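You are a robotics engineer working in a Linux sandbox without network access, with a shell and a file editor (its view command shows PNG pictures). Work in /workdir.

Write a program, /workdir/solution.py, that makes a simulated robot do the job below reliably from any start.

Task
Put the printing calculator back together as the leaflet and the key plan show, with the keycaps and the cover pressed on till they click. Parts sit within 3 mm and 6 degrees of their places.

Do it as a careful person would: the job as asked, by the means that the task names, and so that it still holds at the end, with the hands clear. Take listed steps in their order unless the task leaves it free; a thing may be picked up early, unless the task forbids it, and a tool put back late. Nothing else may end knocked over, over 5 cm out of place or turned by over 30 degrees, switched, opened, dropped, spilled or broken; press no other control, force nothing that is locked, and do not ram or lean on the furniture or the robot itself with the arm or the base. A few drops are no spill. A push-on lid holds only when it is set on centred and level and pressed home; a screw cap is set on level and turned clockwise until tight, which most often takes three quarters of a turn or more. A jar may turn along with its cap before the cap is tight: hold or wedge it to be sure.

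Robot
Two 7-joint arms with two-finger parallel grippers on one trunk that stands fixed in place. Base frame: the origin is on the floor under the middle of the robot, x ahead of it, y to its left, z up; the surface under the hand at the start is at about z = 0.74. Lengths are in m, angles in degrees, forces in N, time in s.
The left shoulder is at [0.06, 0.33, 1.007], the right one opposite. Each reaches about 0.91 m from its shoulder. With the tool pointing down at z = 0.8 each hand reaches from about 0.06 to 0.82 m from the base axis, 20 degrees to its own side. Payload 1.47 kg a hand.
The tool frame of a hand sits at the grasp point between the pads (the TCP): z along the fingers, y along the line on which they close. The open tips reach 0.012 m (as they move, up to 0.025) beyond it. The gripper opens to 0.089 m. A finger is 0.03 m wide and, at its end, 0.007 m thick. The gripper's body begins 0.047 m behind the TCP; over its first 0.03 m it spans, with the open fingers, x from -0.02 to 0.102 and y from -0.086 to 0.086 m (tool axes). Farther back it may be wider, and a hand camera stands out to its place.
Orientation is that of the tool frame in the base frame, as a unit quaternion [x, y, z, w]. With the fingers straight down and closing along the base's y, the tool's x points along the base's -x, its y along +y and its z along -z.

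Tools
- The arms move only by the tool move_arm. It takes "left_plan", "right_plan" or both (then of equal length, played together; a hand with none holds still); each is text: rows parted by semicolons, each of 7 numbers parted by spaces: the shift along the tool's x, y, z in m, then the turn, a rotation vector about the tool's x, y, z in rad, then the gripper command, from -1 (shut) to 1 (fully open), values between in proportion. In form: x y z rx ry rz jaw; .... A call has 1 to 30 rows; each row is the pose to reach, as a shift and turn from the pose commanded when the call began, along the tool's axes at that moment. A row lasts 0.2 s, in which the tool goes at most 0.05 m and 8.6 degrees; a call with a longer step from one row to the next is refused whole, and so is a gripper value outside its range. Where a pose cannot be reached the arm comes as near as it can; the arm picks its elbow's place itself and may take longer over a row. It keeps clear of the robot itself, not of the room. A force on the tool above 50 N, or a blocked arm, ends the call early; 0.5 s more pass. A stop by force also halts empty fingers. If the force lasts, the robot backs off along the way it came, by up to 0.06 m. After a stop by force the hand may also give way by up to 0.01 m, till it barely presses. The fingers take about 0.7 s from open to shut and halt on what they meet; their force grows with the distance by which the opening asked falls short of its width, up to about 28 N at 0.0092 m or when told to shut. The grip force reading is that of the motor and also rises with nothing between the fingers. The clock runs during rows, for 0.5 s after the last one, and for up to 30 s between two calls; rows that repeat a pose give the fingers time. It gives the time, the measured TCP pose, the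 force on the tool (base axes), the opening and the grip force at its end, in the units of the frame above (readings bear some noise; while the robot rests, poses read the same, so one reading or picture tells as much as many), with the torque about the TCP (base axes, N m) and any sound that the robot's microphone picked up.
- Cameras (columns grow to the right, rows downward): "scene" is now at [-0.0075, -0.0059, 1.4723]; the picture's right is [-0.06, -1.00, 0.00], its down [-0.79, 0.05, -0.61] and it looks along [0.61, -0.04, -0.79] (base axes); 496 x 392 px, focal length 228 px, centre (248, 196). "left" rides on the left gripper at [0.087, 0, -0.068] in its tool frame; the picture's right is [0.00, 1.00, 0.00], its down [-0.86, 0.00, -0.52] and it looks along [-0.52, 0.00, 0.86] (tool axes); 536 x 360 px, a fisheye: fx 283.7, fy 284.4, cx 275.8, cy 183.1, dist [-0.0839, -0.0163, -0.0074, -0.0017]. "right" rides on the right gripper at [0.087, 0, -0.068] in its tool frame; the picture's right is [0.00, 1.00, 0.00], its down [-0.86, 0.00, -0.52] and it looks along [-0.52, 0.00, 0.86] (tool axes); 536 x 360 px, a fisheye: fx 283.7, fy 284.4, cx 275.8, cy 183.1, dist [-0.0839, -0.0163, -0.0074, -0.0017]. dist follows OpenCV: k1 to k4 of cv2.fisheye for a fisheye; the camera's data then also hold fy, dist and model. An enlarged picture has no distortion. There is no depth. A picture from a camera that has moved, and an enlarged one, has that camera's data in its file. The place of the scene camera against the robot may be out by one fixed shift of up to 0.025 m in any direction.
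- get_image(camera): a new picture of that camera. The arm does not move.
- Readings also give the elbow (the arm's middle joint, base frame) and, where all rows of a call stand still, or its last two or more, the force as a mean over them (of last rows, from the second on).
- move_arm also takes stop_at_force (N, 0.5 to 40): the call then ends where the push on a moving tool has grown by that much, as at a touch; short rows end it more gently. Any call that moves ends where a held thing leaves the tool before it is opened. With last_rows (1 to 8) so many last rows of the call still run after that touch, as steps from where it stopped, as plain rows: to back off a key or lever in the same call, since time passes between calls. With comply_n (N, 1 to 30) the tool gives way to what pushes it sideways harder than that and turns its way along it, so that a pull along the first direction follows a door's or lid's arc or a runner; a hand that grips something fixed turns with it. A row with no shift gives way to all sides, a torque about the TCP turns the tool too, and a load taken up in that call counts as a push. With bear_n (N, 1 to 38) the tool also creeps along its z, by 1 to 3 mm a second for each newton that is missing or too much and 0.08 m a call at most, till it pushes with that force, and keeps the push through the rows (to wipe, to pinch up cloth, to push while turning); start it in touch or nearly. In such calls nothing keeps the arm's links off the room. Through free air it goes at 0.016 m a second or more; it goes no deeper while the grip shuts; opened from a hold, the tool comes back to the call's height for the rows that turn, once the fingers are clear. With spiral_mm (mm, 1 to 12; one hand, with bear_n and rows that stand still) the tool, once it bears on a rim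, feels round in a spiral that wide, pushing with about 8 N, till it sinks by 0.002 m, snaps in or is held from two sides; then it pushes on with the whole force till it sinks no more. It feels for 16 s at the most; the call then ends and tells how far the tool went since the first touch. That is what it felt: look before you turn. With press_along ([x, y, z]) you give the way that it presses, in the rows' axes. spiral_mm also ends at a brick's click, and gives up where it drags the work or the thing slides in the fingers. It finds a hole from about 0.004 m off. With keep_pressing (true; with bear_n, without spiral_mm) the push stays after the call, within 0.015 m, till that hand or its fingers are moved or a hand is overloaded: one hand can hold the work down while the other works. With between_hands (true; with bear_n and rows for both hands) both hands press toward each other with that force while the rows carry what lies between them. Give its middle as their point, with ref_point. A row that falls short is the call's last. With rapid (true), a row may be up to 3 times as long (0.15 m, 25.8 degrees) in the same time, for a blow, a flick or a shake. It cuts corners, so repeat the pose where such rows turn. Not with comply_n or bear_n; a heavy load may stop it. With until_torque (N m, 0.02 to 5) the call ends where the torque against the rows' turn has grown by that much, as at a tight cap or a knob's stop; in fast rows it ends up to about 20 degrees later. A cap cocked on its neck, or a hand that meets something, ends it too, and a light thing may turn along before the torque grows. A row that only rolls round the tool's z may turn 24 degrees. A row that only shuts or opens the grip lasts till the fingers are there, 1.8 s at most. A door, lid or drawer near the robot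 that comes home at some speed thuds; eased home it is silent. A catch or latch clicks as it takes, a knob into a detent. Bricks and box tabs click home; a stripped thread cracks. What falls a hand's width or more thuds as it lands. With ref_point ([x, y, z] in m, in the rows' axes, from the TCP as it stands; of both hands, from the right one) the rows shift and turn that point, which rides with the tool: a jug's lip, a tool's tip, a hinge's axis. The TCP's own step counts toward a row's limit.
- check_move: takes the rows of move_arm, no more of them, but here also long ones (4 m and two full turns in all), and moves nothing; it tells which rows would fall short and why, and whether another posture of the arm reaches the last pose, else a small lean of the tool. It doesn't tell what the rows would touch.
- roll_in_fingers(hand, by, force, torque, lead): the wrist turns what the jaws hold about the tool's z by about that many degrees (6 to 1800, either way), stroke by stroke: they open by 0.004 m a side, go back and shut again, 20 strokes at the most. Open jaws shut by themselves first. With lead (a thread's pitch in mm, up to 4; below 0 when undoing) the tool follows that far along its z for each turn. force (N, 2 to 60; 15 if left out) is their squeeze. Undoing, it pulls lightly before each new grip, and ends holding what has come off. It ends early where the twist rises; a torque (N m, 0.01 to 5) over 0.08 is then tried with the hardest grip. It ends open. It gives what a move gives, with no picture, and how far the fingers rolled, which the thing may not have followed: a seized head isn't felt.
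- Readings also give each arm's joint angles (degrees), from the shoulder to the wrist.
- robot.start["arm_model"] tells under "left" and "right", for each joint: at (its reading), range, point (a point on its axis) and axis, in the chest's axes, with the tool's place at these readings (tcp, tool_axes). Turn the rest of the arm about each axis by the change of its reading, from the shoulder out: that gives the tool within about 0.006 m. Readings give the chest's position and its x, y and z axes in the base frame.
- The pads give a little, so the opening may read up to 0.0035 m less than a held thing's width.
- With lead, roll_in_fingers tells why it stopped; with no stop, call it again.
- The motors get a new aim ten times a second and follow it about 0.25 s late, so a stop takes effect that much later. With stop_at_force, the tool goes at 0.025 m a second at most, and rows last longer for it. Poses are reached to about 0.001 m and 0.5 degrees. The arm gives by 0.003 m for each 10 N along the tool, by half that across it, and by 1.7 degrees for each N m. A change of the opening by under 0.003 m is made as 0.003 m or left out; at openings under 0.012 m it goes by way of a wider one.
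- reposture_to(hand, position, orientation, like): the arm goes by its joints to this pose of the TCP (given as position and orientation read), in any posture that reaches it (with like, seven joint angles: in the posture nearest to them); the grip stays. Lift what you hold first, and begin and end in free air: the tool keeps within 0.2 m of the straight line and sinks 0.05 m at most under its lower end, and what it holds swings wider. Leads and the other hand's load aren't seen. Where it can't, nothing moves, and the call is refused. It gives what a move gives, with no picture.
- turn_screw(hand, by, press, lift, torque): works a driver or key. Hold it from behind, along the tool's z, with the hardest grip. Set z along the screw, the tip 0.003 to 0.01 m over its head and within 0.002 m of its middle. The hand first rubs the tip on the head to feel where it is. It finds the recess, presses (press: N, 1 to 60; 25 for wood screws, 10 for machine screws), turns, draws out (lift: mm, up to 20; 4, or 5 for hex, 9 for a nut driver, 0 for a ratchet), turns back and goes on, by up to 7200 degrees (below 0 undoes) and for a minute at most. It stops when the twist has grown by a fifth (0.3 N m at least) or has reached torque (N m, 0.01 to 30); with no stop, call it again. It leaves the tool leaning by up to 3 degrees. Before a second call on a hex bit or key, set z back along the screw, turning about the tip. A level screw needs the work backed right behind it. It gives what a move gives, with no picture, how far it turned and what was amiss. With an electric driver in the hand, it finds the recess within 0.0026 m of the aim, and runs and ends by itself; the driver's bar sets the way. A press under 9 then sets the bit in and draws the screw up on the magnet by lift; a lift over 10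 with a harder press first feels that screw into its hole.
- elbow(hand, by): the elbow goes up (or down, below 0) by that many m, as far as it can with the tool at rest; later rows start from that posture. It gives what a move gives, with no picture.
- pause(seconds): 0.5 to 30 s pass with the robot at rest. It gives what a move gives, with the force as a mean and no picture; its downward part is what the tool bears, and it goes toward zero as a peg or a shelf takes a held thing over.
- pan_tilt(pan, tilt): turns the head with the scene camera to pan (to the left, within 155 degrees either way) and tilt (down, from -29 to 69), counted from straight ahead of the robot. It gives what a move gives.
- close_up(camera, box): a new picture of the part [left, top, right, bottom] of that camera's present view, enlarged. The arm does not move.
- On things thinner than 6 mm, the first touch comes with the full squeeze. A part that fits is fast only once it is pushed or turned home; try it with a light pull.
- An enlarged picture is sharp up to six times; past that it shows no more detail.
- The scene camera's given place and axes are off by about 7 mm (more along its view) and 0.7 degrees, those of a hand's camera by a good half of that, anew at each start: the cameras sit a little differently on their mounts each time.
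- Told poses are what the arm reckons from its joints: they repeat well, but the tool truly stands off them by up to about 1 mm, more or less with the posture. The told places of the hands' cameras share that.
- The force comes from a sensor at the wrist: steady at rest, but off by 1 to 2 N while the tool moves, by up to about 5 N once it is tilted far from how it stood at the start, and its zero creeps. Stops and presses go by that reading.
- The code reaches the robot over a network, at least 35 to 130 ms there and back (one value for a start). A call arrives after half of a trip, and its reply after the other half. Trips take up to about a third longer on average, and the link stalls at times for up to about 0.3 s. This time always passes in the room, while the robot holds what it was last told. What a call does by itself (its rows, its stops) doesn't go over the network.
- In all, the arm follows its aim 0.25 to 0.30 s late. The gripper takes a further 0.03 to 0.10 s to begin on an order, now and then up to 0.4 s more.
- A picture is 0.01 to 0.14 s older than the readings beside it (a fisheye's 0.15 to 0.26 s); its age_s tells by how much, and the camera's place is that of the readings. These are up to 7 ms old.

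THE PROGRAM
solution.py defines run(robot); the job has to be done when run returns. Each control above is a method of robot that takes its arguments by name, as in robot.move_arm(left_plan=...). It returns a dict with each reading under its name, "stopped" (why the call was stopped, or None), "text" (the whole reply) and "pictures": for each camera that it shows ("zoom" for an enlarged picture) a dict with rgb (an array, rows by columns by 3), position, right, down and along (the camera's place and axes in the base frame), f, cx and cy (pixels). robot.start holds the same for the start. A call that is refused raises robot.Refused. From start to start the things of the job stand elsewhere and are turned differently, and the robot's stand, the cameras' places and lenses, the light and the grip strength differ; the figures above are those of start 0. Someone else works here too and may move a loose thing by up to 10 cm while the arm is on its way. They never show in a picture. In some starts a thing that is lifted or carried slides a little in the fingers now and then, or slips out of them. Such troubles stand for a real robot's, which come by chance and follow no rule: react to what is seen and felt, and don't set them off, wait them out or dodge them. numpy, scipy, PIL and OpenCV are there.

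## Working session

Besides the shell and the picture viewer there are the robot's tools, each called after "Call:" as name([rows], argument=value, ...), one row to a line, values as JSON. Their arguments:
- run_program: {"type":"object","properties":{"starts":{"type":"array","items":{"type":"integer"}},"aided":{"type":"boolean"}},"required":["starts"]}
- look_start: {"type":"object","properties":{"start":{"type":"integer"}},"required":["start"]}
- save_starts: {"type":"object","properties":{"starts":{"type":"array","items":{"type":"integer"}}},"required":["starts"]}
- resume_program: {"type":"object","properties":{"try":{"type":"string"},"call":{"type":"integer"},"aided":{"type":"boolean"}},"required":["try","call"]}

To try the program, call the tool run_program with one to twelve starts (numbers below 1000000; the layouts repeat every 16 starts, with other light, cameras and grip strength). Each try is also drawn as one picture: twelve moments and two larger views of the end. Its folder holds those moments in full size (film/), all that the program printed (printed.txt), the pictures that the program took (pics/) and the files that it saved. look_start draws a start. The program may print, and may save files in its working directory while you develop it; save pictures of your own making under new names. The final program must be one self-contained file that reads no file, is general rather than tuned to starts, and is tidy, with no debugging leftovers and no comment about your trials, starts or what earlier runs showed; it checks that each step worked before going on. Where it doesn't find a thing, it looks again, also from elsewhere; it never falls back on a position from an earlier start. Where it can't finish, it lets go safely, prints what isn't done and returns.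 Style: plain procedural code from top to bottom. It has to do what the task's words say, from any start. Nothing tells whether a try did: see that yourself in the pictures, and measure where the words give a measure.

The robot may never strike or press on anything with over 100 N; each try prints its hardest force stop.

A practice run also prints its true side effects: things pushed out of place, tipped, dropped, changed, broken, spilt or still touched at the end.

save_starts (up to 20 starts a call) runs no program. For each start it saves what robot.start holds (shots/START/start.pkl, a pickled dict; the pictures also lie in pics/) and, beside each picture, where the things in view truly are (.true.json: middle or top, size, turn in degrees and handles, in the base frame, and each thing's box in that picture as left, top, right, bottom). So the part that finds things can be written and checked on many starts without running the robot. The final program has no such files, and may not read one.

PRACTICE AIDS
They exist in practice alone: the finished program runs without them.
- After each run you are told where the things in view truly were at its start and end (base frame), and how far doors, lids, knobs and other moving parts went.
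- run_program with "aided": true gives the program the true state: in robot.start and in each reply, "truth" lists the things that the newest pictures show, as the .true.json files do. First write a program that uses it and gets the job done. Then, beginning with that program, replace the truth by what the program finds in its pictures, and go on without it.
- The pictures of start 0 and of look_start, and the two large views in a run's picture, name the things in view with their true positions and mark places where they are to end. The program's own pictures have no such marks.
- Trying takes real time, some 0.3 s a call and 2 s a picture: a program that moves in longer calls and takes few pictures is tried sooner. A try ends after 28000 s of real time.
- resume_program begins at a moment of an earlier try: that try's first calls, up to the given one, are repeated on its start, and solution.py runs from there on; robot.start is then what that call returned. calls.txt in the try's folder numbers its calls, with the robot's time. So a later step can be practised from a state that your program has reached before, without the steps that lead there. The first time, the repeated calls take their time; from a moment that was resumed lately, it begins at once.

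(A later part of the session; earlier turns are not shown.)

Call:
run_program(starts=[11,4,12,2])

```text
start 11: the program ran to its end; ended at 333 s after 230 calls; force stops 0; side effects: none; picture: runs/023_start11/film.png
truly, at the start (base frame, m): printing calculator middle [0.595, -0.05, 0.765], turned -90.0 degrees; platen roller middle [0.405, -0.366, 0.748], turned -62.0 degrees; ink cartridge middle [0.761, -0.196, 0.751], turned 87.0 degrees; tally roll middle [0.474, -0.182, 0.764], turned -5.0 degrees; number keycap middle [0.662, 0.296, 0.747], turned -5.0 degrees; number keycap middle [0.598, 0.257, 0.747], turned -72.0 degrees; number keycap middle [0.666, 0.193, 0.747], turned -13.0 degrees; number keycap middle [0.471, 0.091, 0.747], turned -60.0 degrees; number keycap middle [0.535, 0.16, 0.747], turned -103.0 degrees; number keycap middle [0.431, -0.058, 0.747], turned -120.0 degrees; number keycap middle [0.448, 0.148, 0.747], turned 173.0 degrees; number keycap middle [0.613, 0.072, 0.747], turned 80.0 degrees; number keycap middle [0.559, 0.305, 0.747], turned 8.0 degrees; number keycap middle [0.428, -0.007, 0.747], turned -99.0 degrees; number keycap middle [0.485, 0.249, 0.747], turned 179.0 degrees; printer cover middle [0.774, -0.326, 0.754], turned 93.0 degrees
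truly, at the end (base frame, m): printing calculator middle [0.595, -0.05, 0.765], turned -90.0 degrees; platen roller middle [0.602, -0.221, 0.748], turned 18.0 degrees; ink cartridge middle [0.761, -0.196, 0.751], turned 87.0 degrees; tally roll middle [0.474, -0.182, 0.764], turned -5.0 degrees; number keycap middle [0.662, 0.296, 0.747], turned -5.0 degrees; number keycap middle [0.598, 0.257, 0.747], turned -72.0 degrees; number keycap middle [0.666, 0.193, 0.747], turned -13.0 degrees; number keycap middle [0.471, 0.091, 0.747], turned -60.0 degrees; number keycap middle [0.535, 0.16, 0.747], turned -103.0 degrees; number keycap middle [0.431, -0.058, 0.747], turned -120.0 degrees; number keycap middle [0.448, 0.148, 0.747], turned 173.0 degrees; number keycap middle [0.613, 0.072, 0.747], turned 80.0 degrees; number keycap middle [0.559, 0.305, 0.747], turned 8.0 degrees; number keycap middle [0.751, 0.011, 0.747], turned 146.0 degrees; number keycap middle [0.428, -0.007, 0.747], turned -99.0 degrees; number keycap middle [0.485, 0.249, 0.747], turned 179.0 degrees

start 4: the program ran to its end; ended at 343 s after 247 calls; force stops 0; side effects: none; picture: runs/023_start4/film.png
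truly, at the start (base frame, m): printing calculator middle [0.697, -0.073, 0.765], turned -89.0 degrees; platen roller middle [0.843, -0.266, 0.748], turned -59.0 degrees; ink cartridge middle [0.569, -0.207, 0.751], turned -154.0 degrees; tally roll middle [0.535, -0.294, 0.764], turned -19.0 degrees; number keycap middle [0.61, 0.164, 0.747], turned 162.0 degrees; number keycap middle [0.773, 0.072, 0.747], turned 70.0 degrees; number keycap middle [0.617, 0.108, 0.747], turned 87.0 degrees; number keycap middle [0.768, 0.295, 0.747], turned -78.0 degrees; number keycap middle [0.678, 0.351, 0.747], turned 67.0 degrees; number keycap middle [0.533, 0.047, 0.747], turned -6.0 degrees; number keycap middle [0.527, -0.007, 0.747], turned 19.0 degrees; number keycap middle [0.866, 0.111, 0.747], turned -114.0 degrees; number keycap middle [0.687, 0.082, 0.747], turned -103.0 degrees; number keycap middle [0.671, 0.146, 0.747], turned 57.0 degrees; number keycap middle [0.624, 0.22, 0.747], turned 170.0 degrees; number keycap middle [0.706, 0.302, 0.747], turned 132.0 degrees
truly, at the end (base frame, m): printing calculator middle [0.629, -0.075, 0.765], turned -90.0 degrees; platen roller middle [0.601, 0.3, 0.748], turned 13.0 degrees; ink cartridge middle [0.569, -0.207, 0.751], turned -154.0 degrees; tally roll middle [0.535, -0.294, 0.764], turned -19.0 degrees; number keycap middle [0.61, 0.164, 0.747], turned 162.0 degrees; number keycap middle [0.773, 0.072, 0.747], turned 70.0 degrees; number keycap middle [0.617, 0.108, 0.747], turned 87.0 degrees; number keycap middle [0.768, 0.295, 0.747], turned -78.0 degrees; number keycap middle [0.678, 0.351, 0.747], turned 67.0 degrees; number keycap middle [0.533, 0.047, 0.747], turned -6.0 degrees; number keycap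 middle [0.56, 0.12, 0.747], turned 64.0 degrees; number keycap middle [0.866, 0.111, 0.747], turned -114.0 degrees; number keycap middle [0.687, 0.082, 0.747], turned -103.0 degrees; number keycap middle [0.671, 0.146, 0.747], turned 57.0 degrees; number keycap middle [0.624, 0.22, 0.747], turned 170.0 degrees; number keycap middle [0.706, 0.302, 0.747], turned 132.0 degrees

start 12: the program ran to its end; ended at 363 s after 273 calls; force stops 0; side effects: none; picture: runs/023_start12/film.png
truly, at the start (base frame, m): printing calculator middle [0.593, -0.074, 0.765], turned -91.0 degrees; platen roller middle [0.772, -0.051, 0.748], turned -92.0 degrees; ink cartridge middle [0.675, -0.261, 0.751], turned -43.0 degrees; tally roll middle [0.755, -0.237, 0.764], turned 131.0 degrees; number keycap middle [0.712, 0.228, 0.747], turned -179.0 degrees; number keycap middle [0.656, 0.216, 0.747], turned -51.0 degrees; number keycap middle [0.688, 0.044, 0.747], turned 46.0 degrees; number keycap middle [0.599, 0.23, 0.747], turned -154.0 degrees; number keycap middle [0.612, 0.156, 0.747], turned 156.0 degrees; number keycap middle [0.532, 0.128, 0.747], turned 2.0 degrees; number keycap middle [0.508, 0.067, 0.747], turned 3.0 degrees; number keycap middle [0.423, 0.288, 0.747], turned 25.0 degrees; number keycap middle [0.439, 0.125, 0.747], turned 151.0 degrees; number keycap middle [0.724, 0.091, 0.747], turned -101.0 degrees; number keycap middle [0.448, 0.078, 0.747], turned -68.0 degrees; number keycap middle [0.593, 0.062, 0.747], turned -126.0 degrees
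truly, at the end (base frame, m): printing calculator middle [0.502, -0.094, 0.765], turned -90.0 degrees; platen roller middle [0.7, -0.061, 0.748], turned -120.0 degrees; ink cartridge middle [0.675, -0.261, 0.751], turned -43.0 degrees; tally roll middle [0.755, -0.237, 0.764], turned 131.0 degrees; number keycap middle [0.712, 0.228, 0.747], turned -179.0 degrees; number keycap middle [0.656, 0.216, 0.747], turned -51.0 degrees; number keycap middle [0.688, 0.044, 0.747], turned 46.0 degrees; number keycap middle [0.599, 0.23, 0.747], turned -154.0 degrees; number keycap middle [0.612, 0.156, 0.747], turned 156.0 degrees; number keycap middle [0.532, 0.128, 0.747], turned 2.0 degrees; number keycap middle [0.508, 0.067, 0.747], turned 3.0 degrees; number keycap middle [0.423, 0.288, 0.747], turned 25.0 degrees; number keycap middle [0.439, 0.125, 0.747], turned 151.0 degrees; number keycap middle [0.724, 0.091, 0.747], turned -101.0 degrees; number keycap middle [0.448, 0.078, 0.747], turned -68.0 degrees; number keycap middle [0.593, 0.062, 0.747], turned -126.0 degrees

start 2: the program ran to its end; ended at 270 s after 194 calls; force stops 0; side effects: none; picture: runs/023_start2/film.png
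truly, at the start (base frame, m): printing calculator middle [0.602, -0.012, 0.765], turned -90.0 degrees; platen roller middle [0.732, -0.197, 0.748], turned -49.0 degrees; ink cartridge middle [0.775, 0.093, 0.751], turned -179.0 degrees; tally roll middle [0.633, -0.356, 0.766], turned -28.0 degrees; number keycap middle [0.469, 0.299, 0.747], turned 69.0 degrees; number keycap middle [0.626, 0.112, 0.747], turned -21.0 degrees; number keycap middle [0.594, 0.216, 0.747], turned 135.0 degrees; number keycap middle [0.68, 0.202, 0.747], turned 133.0 degrees; number keycap middle [0.542, 0.154, 0.747], turned -19.0 degrees; number keycap middle [0.543, 0.196, 0.747], turned -71.0 degrees; number keycap middle [0.806, 0.193, 0.747], turned 77.0 degrees; number keycap middle [0.697, 0.275, 0.747], turned 166.0 degrees; number keycap middle [0.808, 0.148, 0.747], turned 102.0 degrees; number keycap middle [0.696, 0.122, 0.747], turned 86.0 degrees; number keycap middle [0.608, 0.263, 0.747], turned 89.0 degrees; number keycap middle [0.65, 0.347, 0.747], turned 19.0 degrees
truly, at the end (base frame, m): printing calculator middle [0.602, -0.012, 0.765], turned -90.0 degrees; platen roller middle [0.701, -0.22, 0.748], turned -14.0 degrees; ink cartridge middle [0.775, 0.093, 0.751], turned -179.0 degrees; tally roll middle [0.633, -0.356, 0.766], turned -28.0 degrees; number keycap middle [0.469, 0.299, 0.747], turned 69.0 degrees; number keycap middle [0.626, 0.112, 0.747], turned -21.0 degrees; number keycap middle [0.594, 0.216, 0.747], turned 135.0 degrees; number keycap middle [0.68, 0.202, 0.747], turned 133.0 degrees; number keycap middle [0.542, 0.154, 0.747], turned -19.0 degrees; number keycap middle [0.543, 0.196, 0.747], turned -71.0 degrees; number keycap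 middle [0.806, 0.193, 0.747], turned 77.0 degrees; number keycap middle [0.697, 0.275, 0.747], turned 166.0 degrees; number keycap middle [0.808, 0.148, 0.747], turned 102.0 degrees; number keycap middle [0.696, 0.122, 0.747], turned 86.0 degrees; number keycap middle [0.608, 0.263, 0.747], turned 89.0 degrees; number keycap middle [0.65, 0.347, 0.747], turned 19.0 degrees
```

```bash
cd /workdir && ls runs | tail -8 && wc -l src/*.py && cat build.sh
```

```text
022_start71
022_start72
022_start73
022_start80
023_start11
023_start12
023_start2
023_start4
   75 src/a_geo.py
   97 src/b_arm.py
   77 src/c_cam.py
  195 src/d_models.py
  244 src/e_see.py
  119 src/f_room.py
  175 src/g_plan.py
   69 src/h_survey.py
  287 src/i_look.py
  218 src/j_hands.py
  225 src/k_run.py
 1781 total
#!/bin/bash
# build.sh [final] : concatenates src into solution.py
cd /workdir
if [ "$1" = final ]; then cat src/[a-w]_*.py | grep -v '# DBG$' > solution.py; else cat src/[a-w]_*.py dev/dbg.py > solution.py; fi
python -c "compile(open('solution.py').read(),'s','exec')" && wc -l solution.py
```

```bash
cd /workdir && cat dev/x22.py && for d in runs/023_*; do echo "#### $d"; ls $d | head; grep -n -E "=====|carried|pulled by|NONE|Error|not done" $d/out.txt | cut -c1-220 | head -40; done
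```

```text
def _test(robot):
    job = begin(robot)
    get_ready(job); save(job)
    for name in ("cover", "platen"):
        for k in range(2):
            grips = [g for g in slanting_grips(name) if g.cost > 1.9]
            way = way_aside(job, name, grips=grips)
            P("===== slant", name, cost_of(way))
            P("   carried", carry(job, way))
            if name not in job.loose: survey(job)
    HANDLES.pop("holder")
    lane = best_lane(job)
    if lane:
        draw_near(job, *lane); survey(job); P(six(job.calculator))
def run(robot): return _test(_Spy(robot))
#### runs/023_start11
calls.txt
film
film.png
job.pkl
out.txt
pics
printed.txt
solution.py
views.pkl
84:===== slant cover 5.6482527224155605
91:   carried False
92:===== slant cover 5.716493799234276
99:   carried False
100:===== slant platen 2.084715561006519
113:   carried True
114:===== slant platen 2.0046785428596676
127:   carried True
#### runs/023_start12
calls.txt
film
film.png
job.pkl
out.txt
pics
printed.txt
solution.py
views.pkl
102:===== slant cover 5.328709900775408
109:   carried False
110:===== slant cover 5.37720424662837
117:   carried False
118:===== slant platen 6.187162884837524
131:   carried True
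132:===== slant platen 2.5197713429562922
145:   carried True
#### runs/023_start2
calls.txt
film
film.png
job.pkl
out.txt
pics
printed.txt
solution.py
views.pkl
88:===== slant cover 6.0005632254069345
95:   carried False
96:===== slant cover 5.6468320501237415
103:   carried False
104:===== slant platen 2.0440637445505896
117:   carried True
118:===== slant platen 2.0604024149219082
131:   carried True
#### runs/023_start4
calls.txt
film
film.png
job.pkl
out.txt
pics
printed.txt
solution.py
views.pkl
84:===== slant cover 5.570063102507656
91:   carried False
92:===== slant cover 5.813617160361395
99:   carried False
100:===== slant platen 7.493242745737841
113:   carried True
114:===== slant platen 2.1007099967095026
127:   carried True
147:   pulled by fork r t 328.3 err [ 3.54 -3.22 -0.39] 0.73 F [6.8, -0.6, -0.6] gap 0.006    q 
```

```bash
cd /workdir && sed -n 84,130p runs/023_start11/out.txt | cut -c1-230; echo; sed -n 128,175p runs/023_start4/out.txt | cut -c1-230; echo; sed -n 145,175p runs/023_start12/out.txt | cut -c1-230
```

```text
===== slant cover 5.6482527224155605
   plan cover right cost 5.6 [ -0.     6.05  21.11  -0.   178.25 -25.05] [568. -87.] [549.   7.] [ 680.  -300.   754.3]
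   spotted 0.8973707556724548
   located cover 1 share 0.89 [ 774.92 -324.45  755.54   -0.05    0.02   92.85] off [-0.26  1.62 -0.1 ] up [-0. -0.  1.]
      [#18 locate cover]
   down short 0.1 r t 216.4 err [ 0.73 -0.47  0.05] 0.13 F [-0.2, 0.0, -0.7] gap 0.0719    q 
   shut r t 218.2 err [ 0.73 -0.37  0.35] 0.13 F [-0.4, 0.1, -0.7] gap 0.0591    q 
   carried False
===== slant cover 5.716493799234276
   plan cover right cost 5.7 [  0.     6.05  21.11 164.    -0.    -0.  ] [568.  93.] [549.  -6.] [ 680.  -300.   754.3]
   spotted 0.9824014902114868
   located cover 1 share 0.97 [ 775.36 -328.21  754.34   -0.09   -0.23   92.93] off [ 0.45 -3.76 -1.2 ] up [ 0. -0.  1.]
      [#19 locate cover]
   down short -0.1 r t 234.7 err [-0.55 -0.54 -0.13] 0.31 F [-0.5, 0.2, -0.8] gap 0.0719    q 
   shut r t 236.3 err [-0.35 -0.44  0.37] 0.24 F [-0.1, 0.4, 1.5] gap 0.0597    q 
   carried False
===== slant platen 2.084715561006519
   plan platen right cost 2.1 [  0.     0.    20.04 169.14  61.56  -0.  ] [271. -16.] [455. -34.] [ 580. -220.  748.]
   spotted 0.548038125038147
   located platen 1 share 0.75 [ 404.91 -365.2   748.07    0.     -0.    118.15] off [-0.26  1.36 -0.02] up [ 0. -0.  1.]
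      [#20 locate platen]
   down short 0.3 r t 252.0 err [ 0.19 -0.1   0.29] 0.17 F [-0.1, 0.2, -0.4] gap 0.0564    q 
   shut r t 253.4 err [ 0.29 -0.1   0.59] 0.17 F [0.0, 0.0, -0.1] gap 0.0158    q 
   lifted r t 256.2 err [ 0.29 -0.1   0.19] 0.24 F [-0.5, 0.4, -1.0] gap 0.0158    q 
   put down r t 261.4 err [ 0.33  0.46 -0.23] 0.03 F [-0.6, 0.1, -1.1] gap 0.0158    q 
   set down r t 264.9 err [0.43 0.06 0.77] 0.03 F [-0.4, 0.4, -0.8] gap 0.0158    q 
   spotted 0.9679346084594727
   located platen 1 share 0.81 [ 581.15 -220.81  748.09   -0.      0.    157.8 ] off [ 1.15 -0.81  0.09] up [-0.  0.  1.]
      [#21 locate platen]
   carried True
===== slant platen 2.0046785428596676
   plan platen right cost 2.0 [  0.     0.    20.04 169.14  61.56  -0.  ] [456.   6.] [475.   6.] [ 600. -220.  748.]
   spotted 0.9690693616867065
   located platen 1 share 0.79 [ 581.25 -221.06  748.22   -0.01    0.    157.81] off [ 0.1  -0.25  0.14] up [-0.  0.  1.]
      [#22 locate platen]
   down short 0.2 r t 277.8 err [0.26 0.26 0.24] 0.11 F [-0.3, 0.1, -0.7] gap 0.0554    q 
   shut r t 280.0 err [0.26 0.26 0.54] 0.11 F [1.0, 0.2, 1.2] gap 0.0158    q 
   lifted r t 282.8 err [-0.14 -0.14 -0.26] 0.11 F [-0.1, 0.5, -1.1] gap 0.0158    q 
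   put down r t 287.4 err [-0.31  0.4  -0.58] 0.01 F [-0.4, 0.3, -0.7] gap 0.0158    q 
   set down r t 290.8 err [ 0.29 -0.2   0.22] 0.01 F [0.3, 0.6, 0.3] gap 0.0158    q 
   spotted 0.9606866240501404
   located platen 1 share 0.79 [ 601.21 -221.18  748.1     0.     -0.     17.93] off [ 1.21 -1.18  0.1 ] up [0. 0. 1.]
      [#23 locate platen]
   carried True
draw near [-60   0   0] ['7', '0', 'roll']
   plan 7 left cost 0.2 [  0.     0.    22.58 127.28 127.28  -0.  ] [460.  16.] [497. -10.] [600.  140.  747.5]
   spotted 1.0013198852539062

draw near [-83.11   0.     0.  ] ['.']
   plan . left cost 0.1 [  -0.     -0.     22.58 -127.28  127.28    0.  ] [500. -36.] [466.  -4.] [560.  120.  747.5]
   spotted 1.0370277166366577
   located . 1 share 0.89 [527.51  -7.42 747.78  -0.01   0.    18.82] off [ 0.53 -0.75  0.33] up [-0. -0.  1.]
      [#24 locate .]
   read . 0.97 facing [0.84]
   down short 0.1 l t 288.8 err [ 0.19 -0.19  0.14] 0.16 F [0.6, -0.2, 0.8] gap 0.0256    q 
   shut l t 290.1 err [ 0.19 -0.19  0.14] 0.16 F [0.6, -0.1, 1.0] gap 0.018    q 
   lifted l t 292.9 err [ 0.29 -0.49  0.34] 0.16 F [0.6, 0.0, 0.5] gap 0.018    q 
   put down l t 298.1 err [-0.3  -0.16 -0.12] 0.21 F [0.5, -0.3, 0.7] gap 0.018    q 
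   set down l t 301.7 err [ 0.2  -0.06 -0.02] 0.21 F [0.6, -0.2, 1.2] gap 0.018    q 
   spotted 1.0243512392044067
   located . 1 share 0.92 [560.68 120.   747.68  -0.01   0.01  63.22] off [0.68 0.   0.18] up [-0. -0.  1.]
      [#25 locate .]
   read . 0.98 facing [0.83]
   calc share 0.72 change [-0.38  0.22  0.27 -0.06  0.01 -0.05]
      [#26 calc]
   down short 0.1 r t 322.7 err [-0.07  0.08  0.11] 0.24 F [-0.7, 0.1, -0.3] gap 0.0136    q 
   shut r t 323.9 err [-0.07  0.08  0.21] 0.24 F [-0.7, 0.1, -0.2] gap 0.006    q 
   pulled by fork r t 328.3 err [ 3.54 -3.22 -0.39] 0.73 F [6.8, -0.6, -0.6] gap 0.006    q 
   calculator found 0.9415730337078652
   rest 0.7931386232376099
survey: kept ['cover', 'roll', 'cartridge', 'platen', '2', '7', '5', '3', '4', '00', '9', '0', '6', '.', '8', '1'] leads []
      [#27 map]
[631.29 -75.48 739.67  -0.03  -0.02 -90.19]

   carried True
```

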